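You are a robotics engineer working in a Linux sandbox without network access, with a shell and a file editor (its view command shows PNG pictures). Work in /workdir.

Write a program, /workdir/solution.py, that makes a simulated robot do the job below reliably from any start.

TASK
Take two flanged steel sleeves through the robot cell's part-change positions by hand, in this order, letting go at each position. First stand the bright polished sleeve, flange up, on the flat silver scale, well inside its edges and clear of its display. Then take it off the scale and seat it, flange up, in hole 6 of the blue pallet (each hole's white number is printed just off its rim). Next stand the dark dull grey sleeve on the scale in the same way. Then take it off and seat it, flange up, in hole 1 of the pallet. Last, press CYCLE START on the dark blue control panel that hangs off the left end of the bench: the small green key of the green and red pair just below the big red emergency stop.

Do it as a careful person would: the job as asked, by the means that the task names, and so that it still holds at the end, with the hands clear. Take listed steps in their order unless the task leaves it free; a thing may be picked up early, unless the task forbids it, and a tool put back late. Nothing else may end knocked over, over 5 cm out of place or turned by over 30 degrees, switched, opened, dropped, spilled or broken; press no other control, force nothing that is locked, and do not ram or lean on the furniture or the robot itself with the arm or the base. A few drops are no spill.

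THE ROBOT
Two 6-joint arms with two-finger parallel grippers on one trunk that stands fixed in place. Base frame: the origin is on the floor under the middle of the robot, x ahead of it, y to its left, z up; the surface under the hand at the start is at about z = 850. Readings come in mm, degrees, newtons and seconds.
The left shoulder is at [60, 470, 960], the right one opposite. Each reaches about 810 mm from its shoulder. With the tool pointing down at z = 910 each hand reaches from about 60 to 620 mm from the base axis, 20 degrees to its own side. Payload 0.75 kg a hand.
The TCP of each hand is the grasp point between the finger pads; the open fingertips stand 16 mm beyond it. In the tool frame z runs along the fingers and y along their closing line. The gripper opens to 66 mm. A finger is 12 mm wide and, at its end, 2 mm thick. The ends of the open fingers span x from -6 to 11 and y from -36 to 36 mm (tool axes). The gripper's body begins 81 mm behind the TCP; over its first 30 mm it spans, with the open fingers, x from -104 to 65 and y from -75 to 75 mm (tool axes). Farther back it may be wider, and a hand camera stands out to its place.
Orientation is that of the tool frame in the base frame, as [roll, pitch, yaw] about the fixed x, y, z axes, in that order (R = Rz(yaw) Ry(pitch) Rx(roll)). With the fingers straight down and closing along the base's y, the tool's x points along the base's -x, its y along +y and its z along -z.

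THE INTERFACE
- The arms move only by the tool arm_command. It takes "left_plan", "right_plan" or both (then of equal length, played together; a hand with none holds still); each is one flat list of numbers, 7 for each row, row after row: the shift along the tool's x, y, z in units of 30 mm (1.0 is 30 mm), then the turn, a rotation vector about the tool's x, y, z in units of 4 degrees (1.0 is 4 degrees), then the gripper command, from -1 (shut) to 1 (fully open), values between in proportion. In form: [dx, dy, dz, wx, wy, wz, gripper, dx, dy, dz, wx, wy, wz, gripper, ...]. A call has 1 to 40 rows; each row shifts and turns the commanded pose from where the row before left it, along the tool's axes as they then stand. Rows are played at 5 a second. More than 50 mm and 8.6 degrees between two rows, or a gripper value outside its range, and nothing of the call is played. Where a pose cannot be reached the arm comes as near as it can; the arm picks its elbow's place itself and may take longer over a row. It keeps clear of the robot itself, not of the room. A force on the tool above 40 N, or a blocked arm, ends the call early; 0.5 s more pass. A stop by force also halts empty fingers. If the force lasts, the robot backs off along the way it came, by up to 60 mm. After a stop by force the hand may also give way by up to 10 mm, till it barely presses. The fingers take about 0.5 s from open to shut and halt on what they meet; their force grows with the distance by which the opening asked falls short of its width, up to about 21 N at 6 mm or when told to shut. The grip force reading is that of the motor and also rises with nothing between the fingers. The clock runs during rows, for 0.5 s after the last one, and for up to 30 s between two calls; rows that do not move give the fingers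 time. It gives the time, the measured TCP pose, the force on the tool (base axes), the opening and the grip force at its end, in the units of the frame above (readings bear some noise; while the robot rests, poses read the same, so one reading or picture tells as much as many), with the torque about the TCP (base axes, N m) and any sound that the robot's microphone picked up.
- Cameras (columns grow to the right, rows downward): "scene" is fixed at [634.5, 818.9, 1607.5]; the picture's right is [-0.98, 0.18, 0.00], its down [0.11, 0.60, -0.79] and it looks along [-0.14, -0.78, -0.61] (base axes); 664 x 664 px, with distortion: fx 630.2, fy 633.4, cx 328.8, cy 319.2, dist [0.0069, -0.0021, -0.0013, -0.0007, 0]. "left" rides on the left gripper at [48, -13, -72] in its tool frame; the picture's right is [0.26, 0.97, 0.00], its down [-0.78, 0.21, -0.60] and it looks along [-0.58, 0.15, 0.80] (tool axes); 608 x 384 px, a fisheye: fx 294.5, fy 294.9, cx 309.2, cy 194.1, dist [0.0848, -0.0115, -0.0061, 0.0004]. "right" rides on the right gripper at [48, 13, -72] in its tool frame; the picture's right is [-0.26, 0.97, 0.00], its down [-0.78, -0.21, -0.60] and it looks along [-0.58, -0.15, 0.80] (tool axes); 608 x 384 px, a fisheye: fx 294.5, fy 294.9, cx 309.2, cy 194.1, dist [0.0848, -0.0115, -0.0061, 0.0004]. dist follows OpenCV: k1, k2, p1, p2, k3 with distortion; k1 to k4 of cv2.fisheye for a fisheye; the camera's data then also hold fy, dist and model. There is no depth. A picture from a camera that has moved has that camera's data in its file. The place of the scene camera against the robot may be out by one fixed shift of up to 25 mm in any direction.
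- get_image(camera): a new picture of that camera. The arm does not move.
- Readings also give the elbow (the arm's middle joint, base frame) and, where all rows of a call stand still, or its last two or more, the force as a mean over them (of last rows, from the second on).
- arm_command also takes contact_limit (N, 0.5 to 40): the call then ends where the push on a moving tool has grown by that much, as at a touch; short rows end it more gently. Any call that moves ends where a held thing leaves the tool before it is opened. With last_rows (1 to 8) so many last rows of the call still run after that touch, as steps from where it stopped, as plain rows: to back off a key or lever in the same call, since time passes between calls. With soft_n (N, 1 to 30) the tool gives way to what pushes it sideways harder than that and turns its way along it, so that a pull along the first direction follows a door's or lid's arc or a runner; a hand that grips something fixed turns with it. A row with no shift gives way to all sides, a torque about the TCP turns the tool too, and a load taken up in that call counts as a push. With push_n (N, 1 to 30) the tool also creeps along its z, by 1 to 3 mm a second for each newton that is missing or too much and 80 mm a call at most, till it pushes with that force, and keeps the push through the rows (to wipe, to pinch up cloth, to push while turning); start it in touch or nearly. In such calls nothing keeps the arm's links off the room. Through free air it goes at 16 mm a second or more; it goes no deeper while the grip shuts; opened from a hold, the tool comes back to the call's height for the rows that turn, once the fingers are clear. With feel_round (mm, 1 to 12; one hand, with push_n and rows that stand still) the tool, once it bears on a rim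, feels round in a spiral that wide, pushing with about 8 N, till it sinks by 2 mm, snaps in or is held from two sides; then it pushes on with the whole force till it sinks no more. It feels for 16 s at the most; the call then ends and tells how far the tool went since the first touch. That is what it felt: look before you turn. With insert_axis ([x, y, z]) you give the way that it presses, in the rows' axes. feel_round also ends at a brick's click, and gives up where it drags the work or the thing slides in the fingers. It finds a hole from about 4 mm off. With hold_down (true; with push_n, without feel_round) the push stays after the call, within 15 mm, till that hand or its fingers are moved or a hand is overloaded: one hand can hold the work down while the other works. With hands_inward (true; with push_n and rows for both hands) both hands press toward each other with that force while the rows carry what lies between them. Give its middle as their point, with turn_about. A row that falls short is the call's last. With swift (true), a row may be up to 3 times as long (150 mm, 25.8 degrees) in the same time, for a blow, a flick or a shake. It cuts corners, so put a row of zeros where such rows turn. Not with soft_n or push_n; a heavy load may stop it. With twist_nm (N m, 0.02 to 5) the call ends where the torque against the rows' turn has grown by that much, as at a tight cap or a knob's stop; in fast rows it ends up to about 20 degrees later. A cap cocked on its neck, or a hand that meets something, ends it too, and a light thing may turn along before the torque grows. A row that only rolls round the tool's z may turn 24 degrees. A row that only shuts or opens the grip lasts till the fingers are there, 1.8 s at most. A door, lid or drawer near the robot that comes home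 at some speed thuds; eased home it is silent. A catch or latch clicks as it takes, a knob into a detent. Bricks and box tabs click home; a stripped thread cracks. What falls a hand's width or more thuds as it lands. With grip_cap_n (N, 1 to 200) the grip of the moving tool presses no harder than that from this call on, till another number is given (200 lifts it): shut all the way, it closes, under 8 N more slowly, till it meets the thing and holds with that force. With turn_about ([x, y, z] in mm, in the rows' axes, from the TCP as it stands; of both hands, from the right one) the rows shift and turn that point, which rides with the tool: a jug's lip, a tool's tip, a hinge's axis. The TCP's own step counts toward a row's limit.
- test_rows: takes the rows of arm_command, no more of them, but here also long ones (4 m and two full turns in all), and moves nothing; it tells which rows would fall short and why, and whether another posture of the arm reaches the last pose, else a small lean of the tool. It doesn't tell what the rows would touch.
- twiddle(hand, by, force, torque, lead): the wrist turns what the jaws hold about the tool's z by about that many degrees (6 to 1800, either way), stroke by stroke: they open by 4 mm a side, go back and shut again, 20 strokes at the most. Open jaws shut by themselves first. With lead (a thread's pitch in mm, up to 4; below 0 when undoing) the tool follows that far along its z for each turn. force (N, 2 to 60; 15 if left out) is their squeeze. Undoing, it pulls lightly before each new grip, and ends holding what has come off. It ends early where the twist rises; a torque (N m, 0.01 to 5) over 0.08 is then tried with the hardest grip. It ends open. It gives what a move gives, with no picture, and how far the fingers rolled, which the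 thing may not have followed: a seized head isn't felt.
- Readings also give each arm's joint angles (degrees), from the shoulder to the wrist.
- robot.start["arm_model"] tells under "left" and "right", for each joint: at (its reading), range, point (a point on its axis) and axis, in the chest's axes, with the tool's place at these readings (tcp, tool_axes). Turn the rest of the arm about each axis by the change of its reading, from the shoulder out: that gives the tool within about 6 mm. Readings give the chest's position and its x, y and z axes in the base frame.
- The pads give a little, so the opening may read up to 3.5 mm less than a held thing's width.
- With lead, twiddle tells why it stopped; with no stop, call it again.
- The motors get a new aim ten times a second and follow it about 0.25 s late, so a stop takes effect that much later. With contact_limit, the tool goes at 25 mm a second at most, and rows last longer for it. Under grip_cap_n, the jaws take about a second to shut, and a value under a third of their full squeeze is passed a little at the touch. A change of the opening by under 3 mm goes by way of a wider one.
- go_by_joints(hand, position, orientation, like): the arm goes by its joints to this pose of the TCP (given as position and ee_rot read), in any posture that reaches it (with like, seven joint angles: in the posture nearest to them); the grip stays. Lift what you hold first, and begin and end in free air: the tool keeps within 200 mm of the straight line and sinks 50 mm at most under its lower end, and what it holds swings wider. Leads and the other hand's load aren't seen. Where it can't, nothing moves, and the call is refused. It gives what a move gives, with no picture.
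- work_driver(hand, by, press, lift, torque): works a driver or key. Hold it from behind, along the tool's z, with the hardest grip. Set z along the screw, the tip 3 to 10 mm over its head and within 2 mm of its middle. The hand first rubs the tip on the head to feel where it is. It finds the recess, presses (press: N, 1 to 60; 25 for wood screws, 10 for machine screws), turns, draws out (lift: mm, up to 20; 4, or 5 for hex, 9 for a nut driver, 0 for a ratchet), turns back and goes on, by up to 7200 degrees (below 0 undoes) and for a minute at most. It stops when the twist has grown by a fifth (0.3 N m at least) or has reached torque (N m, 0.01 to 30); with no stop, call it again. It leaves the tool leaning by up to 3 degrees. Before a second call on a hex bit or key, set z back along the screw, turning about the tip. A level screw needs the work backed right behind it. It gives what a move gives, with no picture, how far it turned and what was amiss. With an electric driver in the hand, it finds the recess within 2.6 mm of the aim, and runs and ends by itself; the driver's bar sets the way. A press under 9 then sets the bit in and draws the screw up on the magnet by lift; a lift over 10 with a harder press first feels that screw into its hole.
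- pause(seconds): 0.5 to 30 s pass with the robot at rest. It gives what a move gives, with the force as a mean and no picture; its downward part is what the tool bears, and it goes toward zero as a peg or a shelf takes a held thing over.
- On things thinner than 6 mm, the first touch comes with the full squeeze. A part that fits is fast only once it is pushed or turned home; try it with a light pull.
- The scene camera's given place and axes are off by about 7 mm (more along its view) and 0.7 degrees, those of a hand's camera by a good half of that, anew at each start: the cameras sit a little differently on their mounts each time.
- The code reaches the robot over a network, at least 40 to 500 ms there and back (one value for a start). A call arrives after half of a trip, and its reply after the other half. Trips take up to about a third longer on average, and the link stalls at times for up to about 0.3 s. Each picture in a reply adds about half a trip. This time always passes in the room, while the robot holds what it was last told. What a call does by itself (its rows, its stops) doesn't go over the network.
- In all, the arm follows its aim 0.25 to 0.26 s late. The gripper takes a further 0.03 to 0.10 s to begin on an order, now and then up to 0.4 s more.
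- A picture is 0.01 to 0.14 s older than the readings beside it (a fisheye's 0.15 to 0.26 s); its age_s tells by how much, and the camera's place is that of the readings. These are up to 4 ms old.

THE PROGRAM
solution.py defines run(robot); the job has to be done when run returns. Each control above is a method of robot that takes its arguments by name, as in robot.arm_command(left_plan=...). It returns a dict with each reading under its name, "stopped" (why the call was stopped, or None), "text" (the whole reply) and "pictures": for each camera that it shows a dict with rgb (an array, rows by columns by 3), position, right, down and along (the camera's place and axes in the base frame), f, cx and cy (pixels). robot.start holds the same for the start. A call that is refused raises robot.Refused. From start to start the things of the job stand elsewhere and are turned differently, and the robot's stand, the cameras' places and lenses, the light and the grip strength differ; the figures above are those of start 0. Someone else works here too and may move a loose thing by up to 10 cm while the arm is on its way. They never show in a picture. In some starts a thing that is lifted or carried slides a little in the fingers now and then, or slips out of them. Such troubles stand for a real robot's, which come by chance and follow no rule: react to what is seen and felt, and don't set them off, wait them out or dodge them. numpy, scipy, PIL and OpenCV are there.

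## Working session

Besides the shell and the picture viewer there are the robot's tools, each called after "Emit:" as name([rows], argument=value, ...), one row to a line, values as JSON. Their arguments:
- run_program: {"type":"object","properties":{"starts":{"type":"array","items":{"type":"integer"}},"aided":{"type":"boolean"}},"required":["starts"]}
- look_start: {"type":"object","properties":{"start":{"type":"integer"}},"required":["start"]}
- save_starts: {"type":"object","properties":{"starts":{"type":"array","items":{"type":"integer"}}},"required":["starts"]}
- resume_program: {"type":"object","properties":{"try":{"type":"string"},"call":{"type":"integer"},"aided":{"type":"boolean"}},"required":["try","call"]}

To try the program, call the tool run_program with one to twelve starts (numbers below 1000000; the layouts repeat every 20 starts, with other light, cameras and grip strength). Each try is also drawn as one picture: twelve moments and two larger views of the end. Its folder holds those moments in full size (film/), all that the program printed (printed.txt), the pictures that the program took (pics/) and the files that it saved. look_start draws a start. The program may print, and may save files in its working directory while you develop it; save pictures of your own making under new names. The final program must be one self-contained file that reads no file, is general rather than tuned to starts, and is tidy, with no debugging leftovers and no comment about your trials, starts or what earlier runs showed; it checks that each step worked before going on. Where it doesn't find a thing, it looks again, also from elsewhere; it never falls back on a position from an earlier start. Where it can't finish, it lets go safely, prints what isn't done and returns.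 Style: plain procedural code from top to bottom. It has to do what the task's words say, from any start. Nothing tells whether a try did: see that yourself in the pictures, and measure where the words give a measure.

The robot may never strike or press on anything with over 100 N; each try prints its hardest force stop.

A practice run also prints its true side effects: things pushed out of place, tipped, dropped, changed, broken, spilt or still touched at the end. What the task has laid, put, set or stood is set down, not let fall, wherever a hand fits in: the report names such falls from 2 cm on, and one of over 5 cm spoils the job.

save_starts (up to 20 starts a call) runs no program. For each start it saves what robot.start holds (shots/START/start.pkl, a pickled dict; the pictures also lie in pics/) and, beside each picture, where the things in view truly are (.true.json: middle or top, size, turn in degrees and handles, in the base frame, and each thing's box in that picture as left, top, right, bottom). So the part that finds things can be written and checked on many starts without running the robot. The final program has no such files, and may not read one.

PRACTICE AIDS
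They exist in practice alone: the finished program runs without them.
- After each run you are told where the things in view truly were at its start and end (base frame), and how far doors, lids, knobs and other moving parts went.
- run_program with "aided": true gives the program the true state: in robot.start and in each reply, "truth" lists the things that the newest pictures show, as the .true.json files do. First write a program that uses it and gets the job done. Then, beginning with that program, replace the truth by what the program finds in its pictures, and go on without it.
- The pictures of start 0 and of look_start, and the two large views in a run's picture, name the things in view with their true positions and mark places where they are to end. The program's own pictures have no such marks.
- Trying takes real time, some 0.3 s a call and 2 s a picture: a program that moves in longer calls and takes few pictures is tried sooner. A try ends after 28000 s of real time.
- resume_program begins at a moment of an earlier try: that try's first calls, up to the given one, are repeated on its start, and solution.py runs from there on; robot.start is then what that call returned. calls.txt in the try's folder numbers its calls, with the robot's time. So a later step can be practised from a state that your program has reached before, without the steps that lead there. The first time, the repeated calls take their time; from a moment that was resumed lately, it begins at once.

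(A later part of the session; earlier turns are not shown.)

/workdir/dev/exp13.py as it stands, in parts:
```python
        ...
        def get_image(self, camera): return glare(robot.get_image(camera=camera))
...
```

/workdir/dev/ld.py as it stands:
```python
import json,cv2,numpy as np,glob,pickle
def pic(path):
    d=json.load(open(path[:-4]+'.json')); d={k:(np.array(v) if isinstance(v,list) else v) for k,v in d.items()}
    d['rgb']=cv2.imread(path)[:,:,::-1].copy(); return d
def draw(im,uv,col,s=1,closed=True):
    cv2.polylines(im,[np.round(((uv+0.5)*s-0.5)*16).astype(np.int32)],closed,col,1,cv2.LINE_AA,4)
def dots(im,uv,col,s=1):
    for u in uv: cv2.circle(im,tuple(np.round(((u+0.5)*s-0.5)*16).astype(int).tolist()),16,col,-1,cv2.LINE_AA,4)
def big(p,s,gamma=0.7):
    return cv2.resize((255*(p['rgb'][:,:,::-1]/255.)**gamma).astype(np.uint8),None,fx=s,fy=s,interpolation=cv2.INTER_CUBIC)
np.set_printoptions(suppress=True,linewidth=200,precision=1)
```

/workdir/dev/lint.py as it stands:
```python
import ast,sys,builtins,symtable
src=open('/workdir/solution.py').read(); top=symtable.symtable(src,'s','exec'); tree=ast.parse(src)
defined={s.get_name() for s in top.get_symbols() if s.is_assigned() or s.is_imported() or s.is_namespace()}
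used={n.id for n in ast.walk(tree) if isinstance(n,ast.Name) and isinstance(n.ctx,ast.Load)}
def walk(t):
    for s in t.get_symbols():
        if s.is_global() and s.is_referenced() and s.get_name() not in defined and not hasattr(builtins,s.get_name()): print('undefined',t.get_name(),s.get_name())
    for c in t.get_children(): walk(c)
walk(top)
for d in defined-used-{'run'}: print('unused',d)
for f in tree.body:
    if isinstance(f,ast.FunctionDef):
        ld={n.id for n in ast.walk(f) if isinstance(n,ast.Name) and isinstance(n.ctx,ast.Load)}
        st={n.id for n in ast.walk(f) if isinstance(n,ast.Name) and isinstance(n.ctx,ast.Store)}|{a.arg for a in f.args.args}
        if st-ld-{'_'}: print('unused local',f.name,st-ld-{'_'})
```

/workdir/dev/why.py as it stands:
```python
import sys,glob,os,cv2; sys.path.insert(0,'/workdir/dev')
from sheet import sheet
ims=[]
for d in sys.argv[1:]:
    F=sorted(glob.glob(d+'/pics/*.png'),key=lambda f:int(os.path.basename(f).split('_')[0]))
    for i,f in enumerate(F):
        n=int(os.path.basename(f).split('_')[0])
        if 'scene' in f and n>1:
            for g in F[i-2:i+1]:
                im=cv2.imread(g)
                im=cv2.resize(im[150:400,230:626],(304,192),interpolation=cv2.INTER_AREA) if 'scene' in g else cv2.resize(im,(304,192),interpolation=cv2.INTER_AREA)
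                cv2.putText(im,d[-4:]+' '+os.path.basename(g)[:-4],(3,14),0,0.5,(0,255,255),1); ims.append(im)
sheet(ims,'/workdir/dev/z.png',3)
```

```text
truly, at the start (base frame, mm): polished sleeve middle [380.0, 197.0, 889.0], turned -90.0 degrees; bench scale pan top [368.0, -111.0, 868.0], turned -90.0 degrees; pallet nest 6 top [300.0, 41.0, 858.0], turned -90.0 degrees; dull sleeve middle [561.0, 39.0, 881.0], turned 179.0 degrees; pallet nest 1 top [380.0, 197.0, 858.0], turned -90.0 degrees; cycle start key middle [780.0, 424.0, 1118.0], slid to -0.0 (shut 0.0, open 2.0); path clear button middle [540.0, -438.0, 916.0], slid to -0.0 (shut 0.0, open 4.0); path selector middle [555.0, -385.0, 919.0], turned to 40.0 degrees (shut 0.0, open 120.0); touch pad five middle [535.0, -290.0, 911.0], slid to -0.0 (shut 0.0, open 5.0); fixture key middle [487.0, -190.0, 941.0], turned -90.0 degrees; fixture key ring middle [471.0, -190.0, 930.0], turned to 0.0 degrees (shut 0.0, open 360.0); fixture key switch middle [501.0, -190.0, 941.0], turned to -0.0 degrees (shut 0.0, open 90.0); parts pallet middle [340.0, 119.0, 865.0], turned -90.0 degrees; plain spare fixture key middle [471.0, -190.0, 909.0], turned to 0.0 degrees (shut 0.0, open 80.0); bench scale tare button middle [264.0, -166.0, 869.0], slid to -0.0 (shut 0.0, open 2.0); touch pad six middle [655.0, -310.0, 991.0], slid to -0.0 (shut 0.0, open 5.0)
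truly, at the end (base frame, mm): polished sleeve middle [301.0, 43.0, 889.0], turned -99.0 degrees; bench scale pan top [368.0, -111.0, 868.0], turned -90.0 degrees; pallet nest 6 top [300.0, 41.0, 858.0], turned -90.0 degrees; dull sleeve middle [381.0, 196.0, 889.0], turned -180.0 degrees; pallet nest 1 top [380.0, 197.0, 858.0], turned -90.0 degrees; cycle start key middle [780.0, 424.0, 1118.0], slid to -0.0 (shut 0.0, open 2.0); path clear button middle [540.0, -438.0, 916.0], slid to -0.0 (shut 0.0, open 4.0); path selector middle [555.0, -385.0, 919.0], turned to 40.0 degrees (shut 0.0, open 120.0); touch pad five middle [535.0, -290.0, 911.0], slid to -0.0 (shut 0.0, open 5.0); fixture key middle [487.0, -190.0, 941.0], turned -90.0 degrees; fixture key switch middle [501.0, -190.0, 941.0], turned to -0.0 degrees (shut 0.0, open 90.0); plain spare fixture key middle [471.0, -190.0, 909.0], turned to 0.0 degrees (shut 0.0, open 80.0); bench scale tare button middle [264.0, -166.0, 869.0], slid to -0.0 (shut 0.0, open 2.0); touch pad six middle [655.0, -310.0, 991.0], slid to -0.0 (shut 0.0, open 5.0); touch pad three middle [585.0, -190.0, 961.0], slid to -0.0 (shut 0.0, open 5.0); control emergency stop middle [745.0, 421.0, 1192.0], slid to 0.0 (shut 0.0, open 6.0)
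truly, parts that move: cycle start key slides from 0 (shut) to 2 (open) mm: -0 at the start, -0 to 1.6 on the way, -0 at the end; path clear button slides from 0 (shut) to 4 (open) mm: -0 at the start, -0 to -0 on the way, -0 at the end; path selector turns from 0 (shut) to 120 (open) degrees: 40 at the start, 40 to 40 on the way, 40 at the end; touch pad five slides from 0 (shut) to 5 (open) mm: -0 at the start, -0 to -0 on the way, -0 at the end; fixture key ring turns from 0 (shut) to 360 (open) degrees: 0 at the start, 0 to 0 on the way, 0 at the end; fixture key switch turns from 0 (shut) to 90 (open) degrees: -0 at the start, -0 to -0 on the way, -0 at the end; plain spare fixture key turns from 0 (shut) to 80 (open) degrees: 0 at the start, 0 to 0 on the way, 0 at the end; bench scale tare button slides from 0 (shut) to 2 (open) mm: -0 at the start, -0 to -0 on the way, -0 at the end

start 5055: the program ran to its end; ended at 821 s after 438 calls; force stops 0; side effects: none; picture: runs/048_start5055/film.png
truly, at the start (base frame, mm): polished sleeve middle [526.0, 193.0, 881.0], turned 176.0 degrees; bench scale pan top [418.0, -216.0, 868.0], turned -90.0 degrees; pallet nest 6 top [350.0, -64.0, 858.0], turned -90.0 degrees; dull sleeve middle [579.0, -4.0, 881.0], turned -80.0 degrees; pallet nest 1 top [430.0, 92.0, 858.0], turned -90.0 degrees; cycle start key middle [830.0, 424.0, 1118.0], slid to -0.0 (shut 0.0, open 2.0); bench scale tare button middle [314.0, -271.0, 869.0], slid to -0.0 (shut 0.0, open 2.0); path clear button middle [590.0, -438.0, 916.0], slid to -0.0 (shut 0.0, open 4.0); path selector middle [605.0, -385.0, 919.0], turned to 40.0 degrees (shut 0.0, open 120.0); bench scale middle [400.0, -216.0, 859.0],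 turned -90.0 degrees; touch pad five middle [585.0, -290.0, 911.0], slid to -0.0 (shut 0.0, open 5.0); fixture key middle [537.0, -190.0, 941.0], turned -90.0 degrees; fixture key ring middle [521.0, -190.0, 930.0], turned to 0.0 degrees (shut 0.0, open 360.0); fixture key switch middle [551.0, -190.0, 941.0], turned to -0.0 degrees (shut 0.0, open 90.0); plain spare fixture key middle [521.0, -190.0, 909.0], turned to 0.0 degrees (shut 0.0, open 80.0); parts pallet middle [390.0, 14.0, 865.0], turned -90.0 degrees
truly, at the end (base frame, mm): polished sleeve middle [349.0, -62.0, 889.0], turned 157.0 degrees; bench scale pan top [418.0, -216.0, 868.0], turned -90.0 degrees; pallet nest 6 top [350.0, -64.0, 858.0], turned -90.0 degrees; dull sleeve middle [431.0, 91.0, 889.0], turned -94.0 degrees; pallet nest 1 top [430.0, 92.0, 858.0], turned -90.0 degrees; cycle start key middle [830.0, 424.0, 1118.0], slid to -0.0 (shut 0.0, open 2.0); bench scale tare button middle [314.0, -271.0, 869.0], slid to -0.0 (shut 0.0, open 2.0); path clear button middle [590.0, -438.0, 916.0], slid to -0.0 (shut 0.0, open 4.0); path selector middle [605.0, -385.0, 919.0], turned to 40.0 degrees (shut 0.0, open 120.0); bench scale middle [400.0, -216.0, 859.0], turned -90.0 degrees; touch pad five middle [585.0, -290.0, 911.0], slid to -0.0 (shut 0.0, open 5.0); fixture key middle [537.0, -190.0, 941.0], turned -90.0 degrees; fixture key switch middle [551.0, -190.0, 941.0], turned to -0.0 degrees (shut 0.0, open 90.0); plain spare fixture key middle [521.0, -190.0, 909.0], turned to 0.0 degrees (shut 0.0, open 80.0)
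truly, parts that move: cycle start key slides from 0 (shut) to 2 (open) mm: -0 at the start, -0 to 1.6 on the way, -0 at the end; bench scale tare button slides from 0 (shut) to 2 (open) mm: -0 at the start, -0 to -0 on the way, -0 at the end; path clear button slides from 0 (shut) to 4 (open) mm: -0 at the start, -0 to -0 on the way, -0 at the end; path selector turns from 0 (shut) to 120 (open) degrees: 40 at the start, 40 to 40 on the way, 40 at the end; touch pad five slides from 0 (shut) to 5 (open) mm: -0 at the start, -0 to -0 on the way, -0 at the end; fixture key ring turns from 0 (shut) to 360 (open) degrees: 0 at the start, 0 to 0 on the way, 0 at the end; fixture key switch turns from 0 (shut) to 90 (open) degrees: -0 at the start, -0 to -0 on the way, -0 at the end; plain spare fixture key turns from 0 (shut) to 80 (open) degrees: 0 at the start, 0 to 0 on the way, 0 at the end
```

```bash
cd /workdir
tail -22 runs/048_start5047/calls.txt | tr '\n' ';'; echo; tail -22 runs/048_start5051/calls.txt | tr '\n' ';'; echo; tail -22 runs/048_start5045/calls.txt | tr '\n' ';'; echo; OMP_NUM_THREADS=1 python3 dev/chk.py runs/048_start50*; cp dev/z.png dev/z1.png; python3 dev/why.py runs/048_start50*
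```

```text
431 650.5 s arm_command;432 651.9 s arm_command;433 653.3 s arm_command;434 654.7 s arm_command;435 654.8 s get_image;436 656.1 s arm_command;437 657.3 s arm_command;438 658.5 s arm_command;439 659.7 s arm_command;440 659.8 s get_image;441 660.9 s arm_command;442 661.9 s arm_command;443 662.9 s arm_command;444 663.9 s arm_command;445 664.9 s arm_command;446 665.9 s arm_command;447 666.9 s arm_command;448 667.9 s arm_command;449 669.1 s arm_command;450 671.1 s arm_command;451 674.0 s arm_command;452 677.7 s go_by_joints;
543 1102.4 s arm_command;544 1104.3 s arm_command;545 1106.1 s arm_command;546 1106.6 s get_image;547 1108.4 s arm_command;548 1110.0 s arm_command;549 1111.6 s arm_command;550 1113.2 s arm_command;551 1114.8 s arm_command;552 1115.3 s get_image;553 1117.1 s arm_command;554 1118.5 s arm_command;555 1119.8 s arm_command;556 1121.3 s arm_command;557 1122.7 s arm_command;558 1124.1 s arm_command;559 1125.5 s arm_command;560 1126.9 s arm_command;561 1128.6 s arm_command;562 1131.0 s arm_command;563 1134.2 s arm_command;564 1138.3 s go_by_joints;
358 534.0 s arm_command;359 535.4 s arm_command;360 535.5 s get_image;361 536.8 s arm_command;362 538.1 s arm_command;363 539.3 s arm_command;364 540.5 s arm_command;365 541.7 s arm_command;366 541.8 s get_image;367 543.1 s arm_command;368 544.1 s arm_command;369 545.2 s arm_command;370 546.4 s arm_command;371 547.4 s arm_command;372 548.4 s arm_command;373 549.4 s arm_command;374 550.5 s arm_command;375 551.5 s arm_command;376 552.5 s arm_command;377 554.5 s arm_command;378 557.3 s arm_command;379 561.0 s go_by_joints;
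5044 call 114 r off +1 -3 h 61 grey 125 | call 284 r off +3 -2 h 61 grey 78
5045 call 117 r off +3 -1 h 61 grey 134 | call 289 r off -13 -1 h 60 grey 105
5046 call 114 r off -12 +4 h 60 grey 145 | call 231 l off -32 +28 h 62 grey 83
5047 call 113 r off +1 +2 h 61 grey 112 | call 348 r off -14 +1 h 60 grey 79
5048 call 169 r off +1 +5 h 61 grey 115 | call 360 r off +3 +5 h 61 grey 77
5049 call 106 r off +0 +3 h 61 grey 116 | call 203 l off -12 +24 h 62 grey 94
5050 call 116 r off +3 +3 h 62 grey 111 | call 338 r off +2 +2 h 60 grey 86
5051 call 116 r off +1 +3 h 61 grey 103 | call 287 r off -14 +2 h 60 grey 64
5052 call 154 r off +1 +1 h 61 grey 111 | call 319 r off +2 +2 h 60 grey 84
5053 call 112 r off +1 +6 h 61 grey 97 | call 306 r off -14 +3 h 60 grey 76
5054 call 72 l off -26 +19 h 61 grey 136 | call 203 l off -11 +23 h 61 grey 99
5055 call 120 r off +2 +3 h 61 grey 113 | call 356 r off +3 +3 h 60 grey 82
```

View /workdir/dev/z1.png

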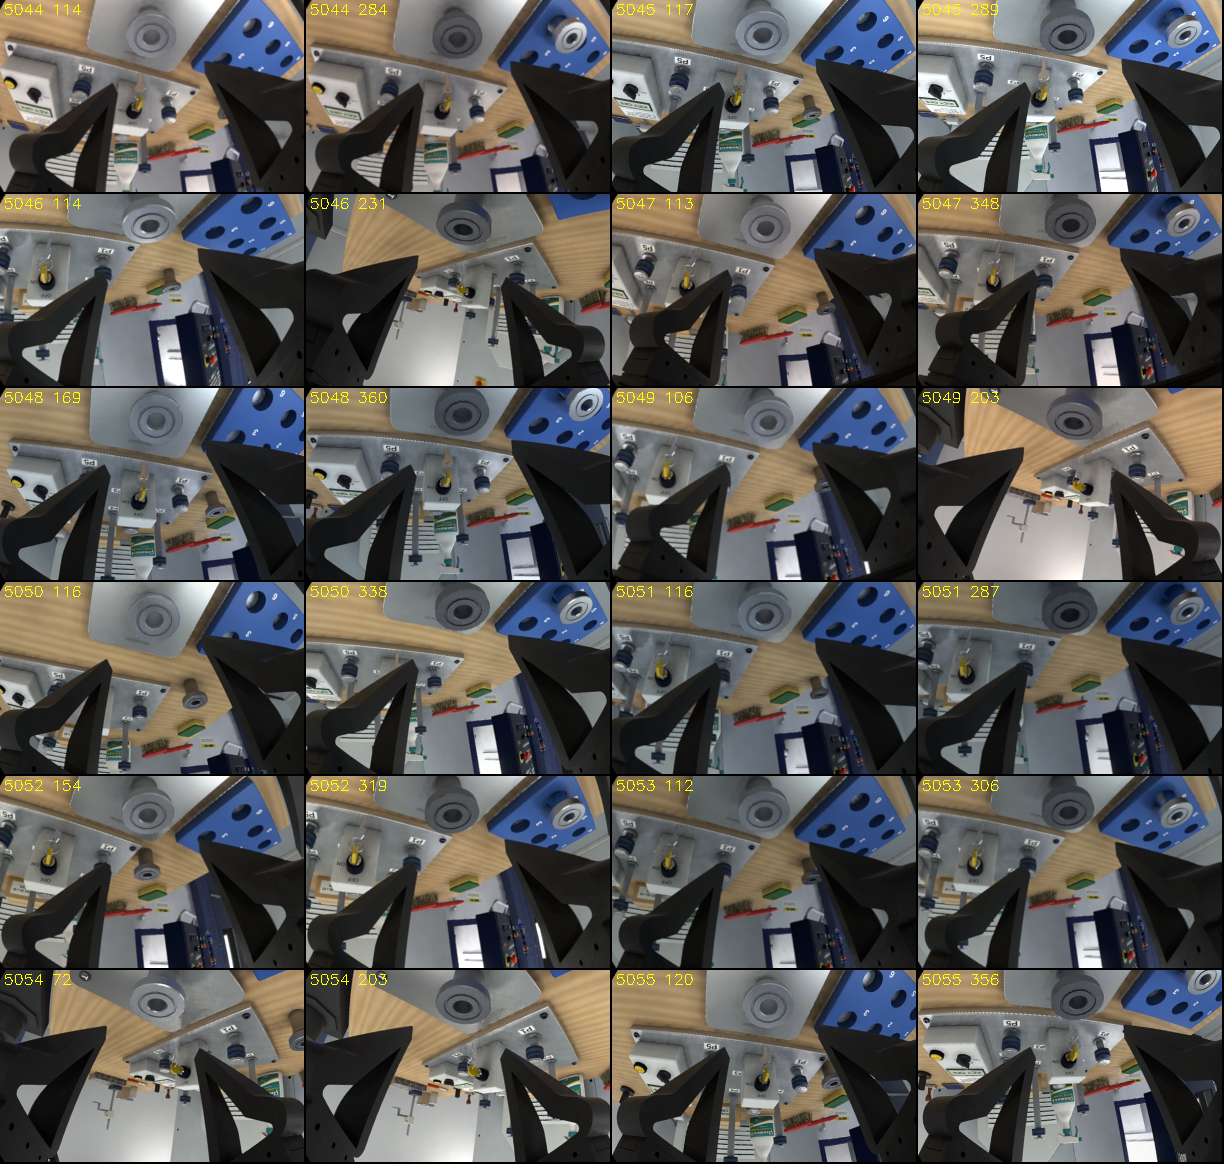

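View /workdir/dev/z.png

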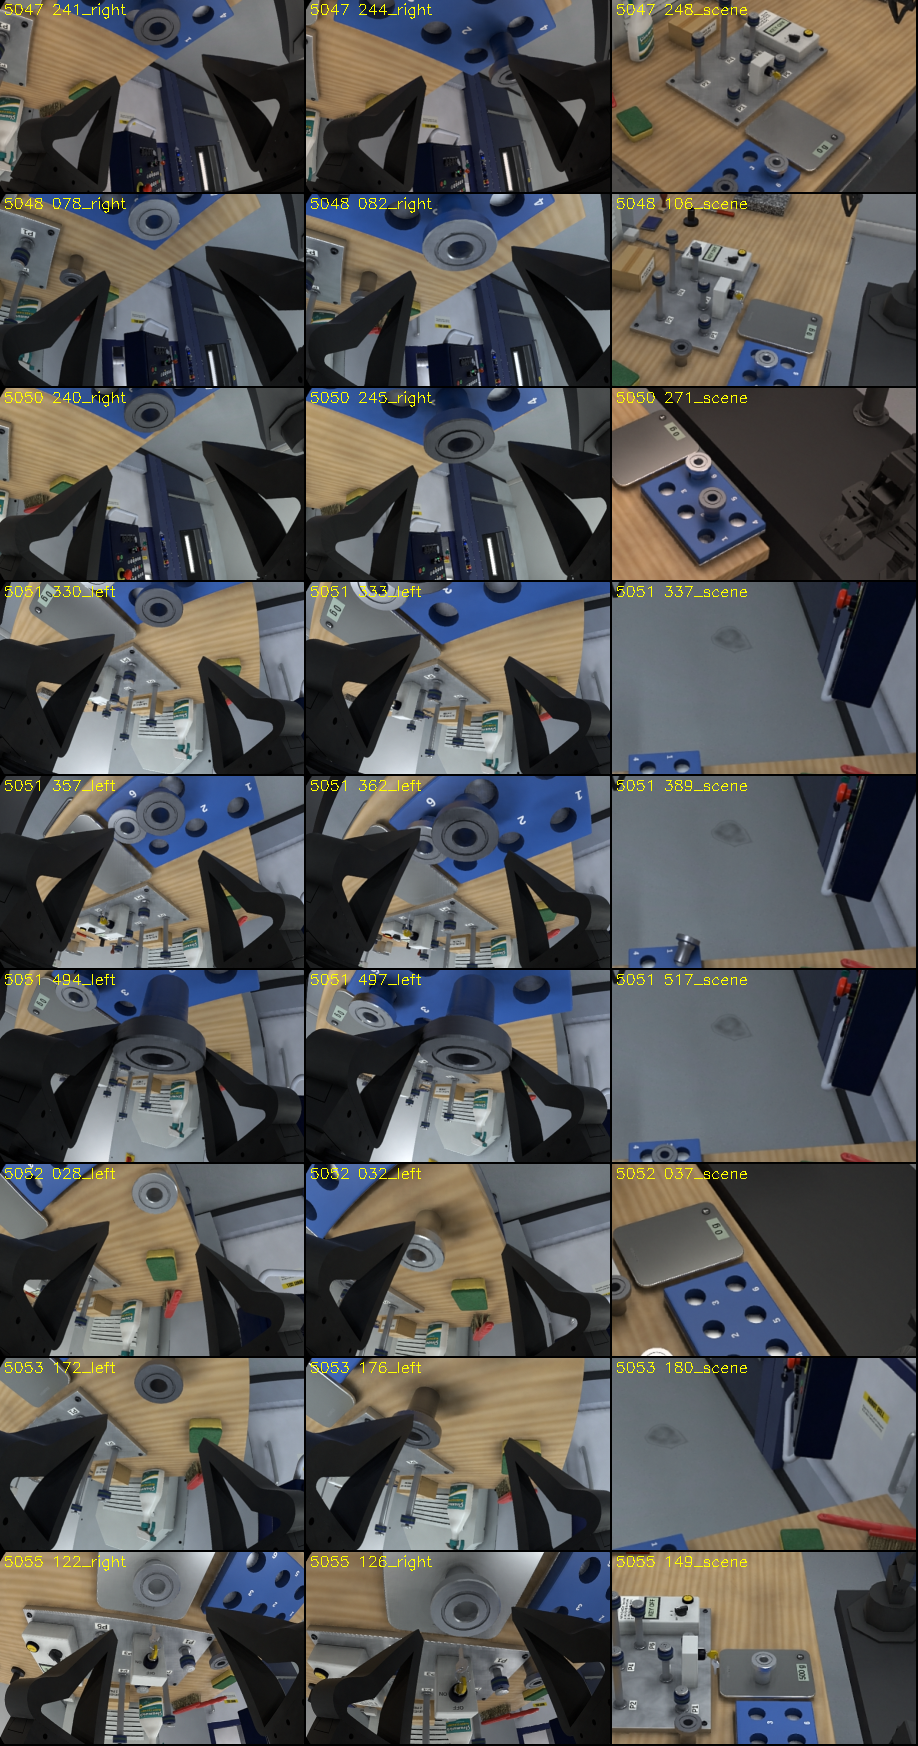

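```bash
cd /workdir && cmp solution.py dev/v10/solution.py && cat > solution.py <<'E'
def run(robot):
    print("stopped:", robot.start.get("stopped"), [l for l in robot.start["text"].splitlines() if "heard" in l], robot.start["left_wrist_force"])
    for camera in ("left", "scene"):
        print(camera, [t for t in robot.get_image(camera=camera)["truth"] if "cycle" in t["name"] or "stop" in t["name"]])
E
```

```text
(no output)
```

Emit:
resume_program(try="048_start5051", call=560, aided=true)

```text
start 5051: the program ran to its end; ended at 1129 s after 2 calls; force stops 0; side effects: mk cycle start is still touched; picture: runs/049_start5051/film.png
truly, at the start (base frame, mm): polished sleeve middle [498.0, 125.0, 881.0], turned -80.0 degrees; bench scale pan top [418.0, -175.0, 868.0], turned -90.0 degrees; pallet nest 6 top [350.0, -23.0, 858.0], turned -90.0 degrees; dull sleeve middle [633.0, 108.0, 881.0], turned 80.0 degrees; pallet nest 1 top [430.0, 133.0, 858.0], turned -90.0 degrees; fixture key middle [537.0, -290.0, 941.0], turned -90.0 degrees; fixture key ring middle [521.0, -290.0, 930.0], turned to 0.0 degrees (shut 0.0, open 360.0); bench scale tare button middle [314.0, -230.0, 869.0], slid to -0.0 (shut 0.0, open 2.0); fixture key switch middle [551.0, -290.0, 941.0], turned to -0.0 degrees (shut 0.0, open 90.0); plain spare fixture key middle [521.0, -290.0, 909.0], turned to 0.0 degrees (shut 0.0, open 80.0); path clear button middle [590.0, -538.0, 916.0], slid to -0.0 (shut 0.0, open 4.0); touch pad five middle [585.0, -390.0, 911.0], slid to -0.0 (shut 0.0, open 5.0); path selector middle [605.0, -485.0, 919.0], turned to 40.0 degrees (shut 0.0, open 120.0); touch pad three middle [635.0, -290.0, 961.0], slid to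 -0.0 (shut 0.0, open 5.0); bench scale middle [400.0, -175.0, 859.0], turned -90.0 degrees; touch pad six middle [705.0, -410.0, 991.0], slid to -0.0 (shut 0.0, open 5.0)
truly, at the end (base frame, mm): polished sleeve middle [350.0, -21.0, 889.0], turned -97.0 degrees; bench scale pan top [418.0, -175.0, 868.0], turned -90.0 degrees; pallet nest 6 top [350.0, -23.0, 858.0], turned -90.0 degrees; dull sleeve middle [431.0, 130.0, 889.0], turned -53.0 degrees; pallet nest 1 top [430.0, 133.0, 858.0], turned -90.0 degrees; cycle start key middle [831.0, 323.0, 1118.0], slid to 1.6 (shut 0.0, open 2.0); cycle stop key middle [818.0, 299.0, 1118.0], slid to -0.0 (shut 0.0, open 2.0); control emergency stop middle [795.0, 321.0, 1192.0], slid to 0.0 (shut 0.0, open 6.0); count zero key middle [858.0, 381.0, 1150.0], slid to -0.0 (shut 0.0, open 2.0); alarm off button middle [838.0, 350.0, 1040.0], slid to -0.0 (shut 0.0, open 4.0); setup key switch middle [861.0, 410.0, 1100.0], turned to -0.0 degrees (shut 0.0, open 90.0); setup key middle [849.0, 415.0, 1100.0], turned -116.0 degrees; setup key ring middle [834.0, 423.0, 1089.0], turned to 0.0 degrees (shut 0.0, open 360.0); feed stop key middle [870.0, 407.0, 1150.0], slid to -0.0 (shut 0.0, open 2.0); lower out button middle [853.0, 381.0, 1040.0], slid to -0.0 (shut 0.0, open 4.0); black spare setup key middle [834.0, 423.0, 1070.0], turned to -0.0 degrees (shut 0.0, open 80.0)
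truly, parts that move: fixture key ring turns from 0 (shut) to 360 (open) degrees: 0 at the start, 0 to 0 on the way, 0 at the end; bench scale tare button slides from 0 (shut) to 2 (open) mm: -0 at the start, -0 to -0 on the way, -0 at the end; fixture key switch turns from 0 (shut) to 90 (open) degrees: -0 at the start, -0 to -0 on the way, -0 at the end; plain spare fixture key turns from 0 (shut) to 80 (open) degrees: 0 at the start, 0 to 0 on the way, 0 at the end; path clear button slides from 0 (shut) to 4 (open) mm: -0 at the start, -0 to -0 on the way, -0 at the end; touch pad five slides from 0 (shut) to 5 (open) mm: -0 at the start, -0 to -0 on the way, -0 at the end; path selector turns from 0 (shut) to 120 (open) degrees: 40 at the start, 40 to 40 on the way, 40 at the end; touch pad three slides from 0 (shut) to 5 (open) mm: -0 at the start, -0 to -0 on the way, -0 at the end
stopped: None ['heard: click'] [-31.8, 3.2, -2.6]
left [{'name': 'cycle start key', 'centre': [831.0, 323.0, 1118.0], 'handles': [[830.0, 324.0, 1118.0]], 'moves': 'slides', 'axis': [0.9, -0.44, 0.0], 'now': 1.6, 'shut_open': [0.0, 2.0]}, {'name': 'cycle stop key', 'centre': [818.0, 299.0, 1118.0], 'handles': [[816.0, 300.0, 1118.0]], 'moves': 'slides', 'axis': [0.9, -0.44, 0.0], 'now': -0.0, 'shut_open': [0.0, 2.0]}, {'name': 'control emergency stop', 'centre': [795.0, 321.0, 1192.0], 'handles': [[790.0, 323.0, 1192.0]], 'moves': 'slides', 'axis': [0.9, -0.44, 0.0], 'now': 0.0, 'shut_open': [0.0, 6.0]}, {'name': 'feed stop key', 'centre': [870.0, 407.0, 1150.0], 'handles': [[869.0, 407.0, 1150.0]], 'moves': 'slides', 'axis': [0.9, -0.44, 0.0], 'now': -0.0, 'shut_open': [0.0, 2.0]}]
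scene [{'name': 'cycle start key', 'centre': [831.0, 323.0, 1118.0], 'handles': [[830.0, 324.0, 1118.0]], 'moves': 'slides', 'axis': [0.9, -0.44, 0.0], 'now': 1.6, 'shut_open': [0.0, 2.0]}, {'name': 'cycle stop key', 'centre': [818.0, 299.0, 1118.0], 'handles': [[816.0, 300.0, 1118.0]], 'moves': 'slides', 'axis': [0.9, -0.44, 0.0], 'now': -0.0, 'shut_open': [0.0, 2.0]}, {'name': 'control emergency stop', 'centre': [795.0, 321.0, 1192.0], 'handles': [[790.0, 323.0, 1192.0]], 'moves': 'slides', 'axis': [0.9, -0.44, 0.0], 'now': 0.0, 'shut_open': [0.0, 6.0]}, {'name': 'feed stop key', 'centre': [870.0, 407.0, 1150.0], 'handles': [[869.0, 407.0, 1150.0]], 'moves': 'slides', 'axis': [0.9, -0.44, 0.0], 'now': -0.0, 'shut_open': [0.0, 2.0]}]
```

```bash
cd /workdir && cp solution.py dev/probe.py && cp dev/v10/solution.py solution.py
```

```text
(no output)
```

```bash
cd /workdir && cmp solution.py runs/048_start5055/solution.py && echo identical && python3 dev/lint.py; grep -n -i "dbg\|truth\|pickle\|open(" solution.py; grep -n "print(\|^import\|^from" solution.py; grep -n "^ *#" solution.py | cut -c1-150; wc -c runs/048_start50*/printed.txt | tail -1
```

```text
identical
6:import cv2
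7:import numpy as np
8:from scipy.ndimage import map_coordinates
9:from scipy.spatial.transform import Rotation
1706:            print(f"The {arm['hand']} hand could not be taken away: {reason}")
1725:        print(f"Stopped, because {reason}. Not done: {'; '.join(to_do)}.")
218:# Circular edges of a flange: radius, depth, step in brightness going outward, and the part of the
219:# circle that shows it (-1 is the far side, 1 the side that faces the camera).
441:# The panel's frame lies on the face of the start key: x into the panel, y to the left, z up.
502:# A whole sleeve as its radius at depths below the flange's top, and its circular edges as radius and depth.
580:# Distances from shoulder to wrist. On an arm that is nearly straight, the joints' friction reads as a
581:# large force on the tool, and the more so under load.
807:# Flat spots between the pallet's holes, where a sleeve can rest while it changes hands.
809:# The fixture stands behind the scale: how far left it goes, its height in front, and how its posts rise to the back.
812:# How far below a sleeve's top the fingers take it.
814:# A held sleeve looks about 1 mm farther from the shoulder than it is. Should its foot keep catching on a hole's rim,
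815:# the aim moves round the hole's middle.
817:# How far the fingers lean at least, and at most when seating, when standing on the scale and when reaching out.
819:# Farther out than this the shoulder hardly raises a sleeve, so it is first slid nearer.
1307:# A sleeve on its side rests on its flange and its foot: the lean of its axis, and the height of its top's middle.
1309:# The same for a sleeve that leans with its foot in a hole.
1311:# Points on the underside of a sleeve whose axis leans toward x, ring by ring from its top to its foot.
1314:# A hold is a depth and an angle between the fingers and a sleeve's axis. With the first of these a fallen sleeve can
1315:# be stood up, with the others only laid down elsewhere and another way round. The last suits one that is upside down.
1319:# Points on a finger of the shut hand and on the front of the gripper's body, in the tool's frame.
1603:# How far the wrist may be sent from the shoulder to reach the panel.
1605:# The key is at the end of its travel when it pushes back harder than this.
0 total
```

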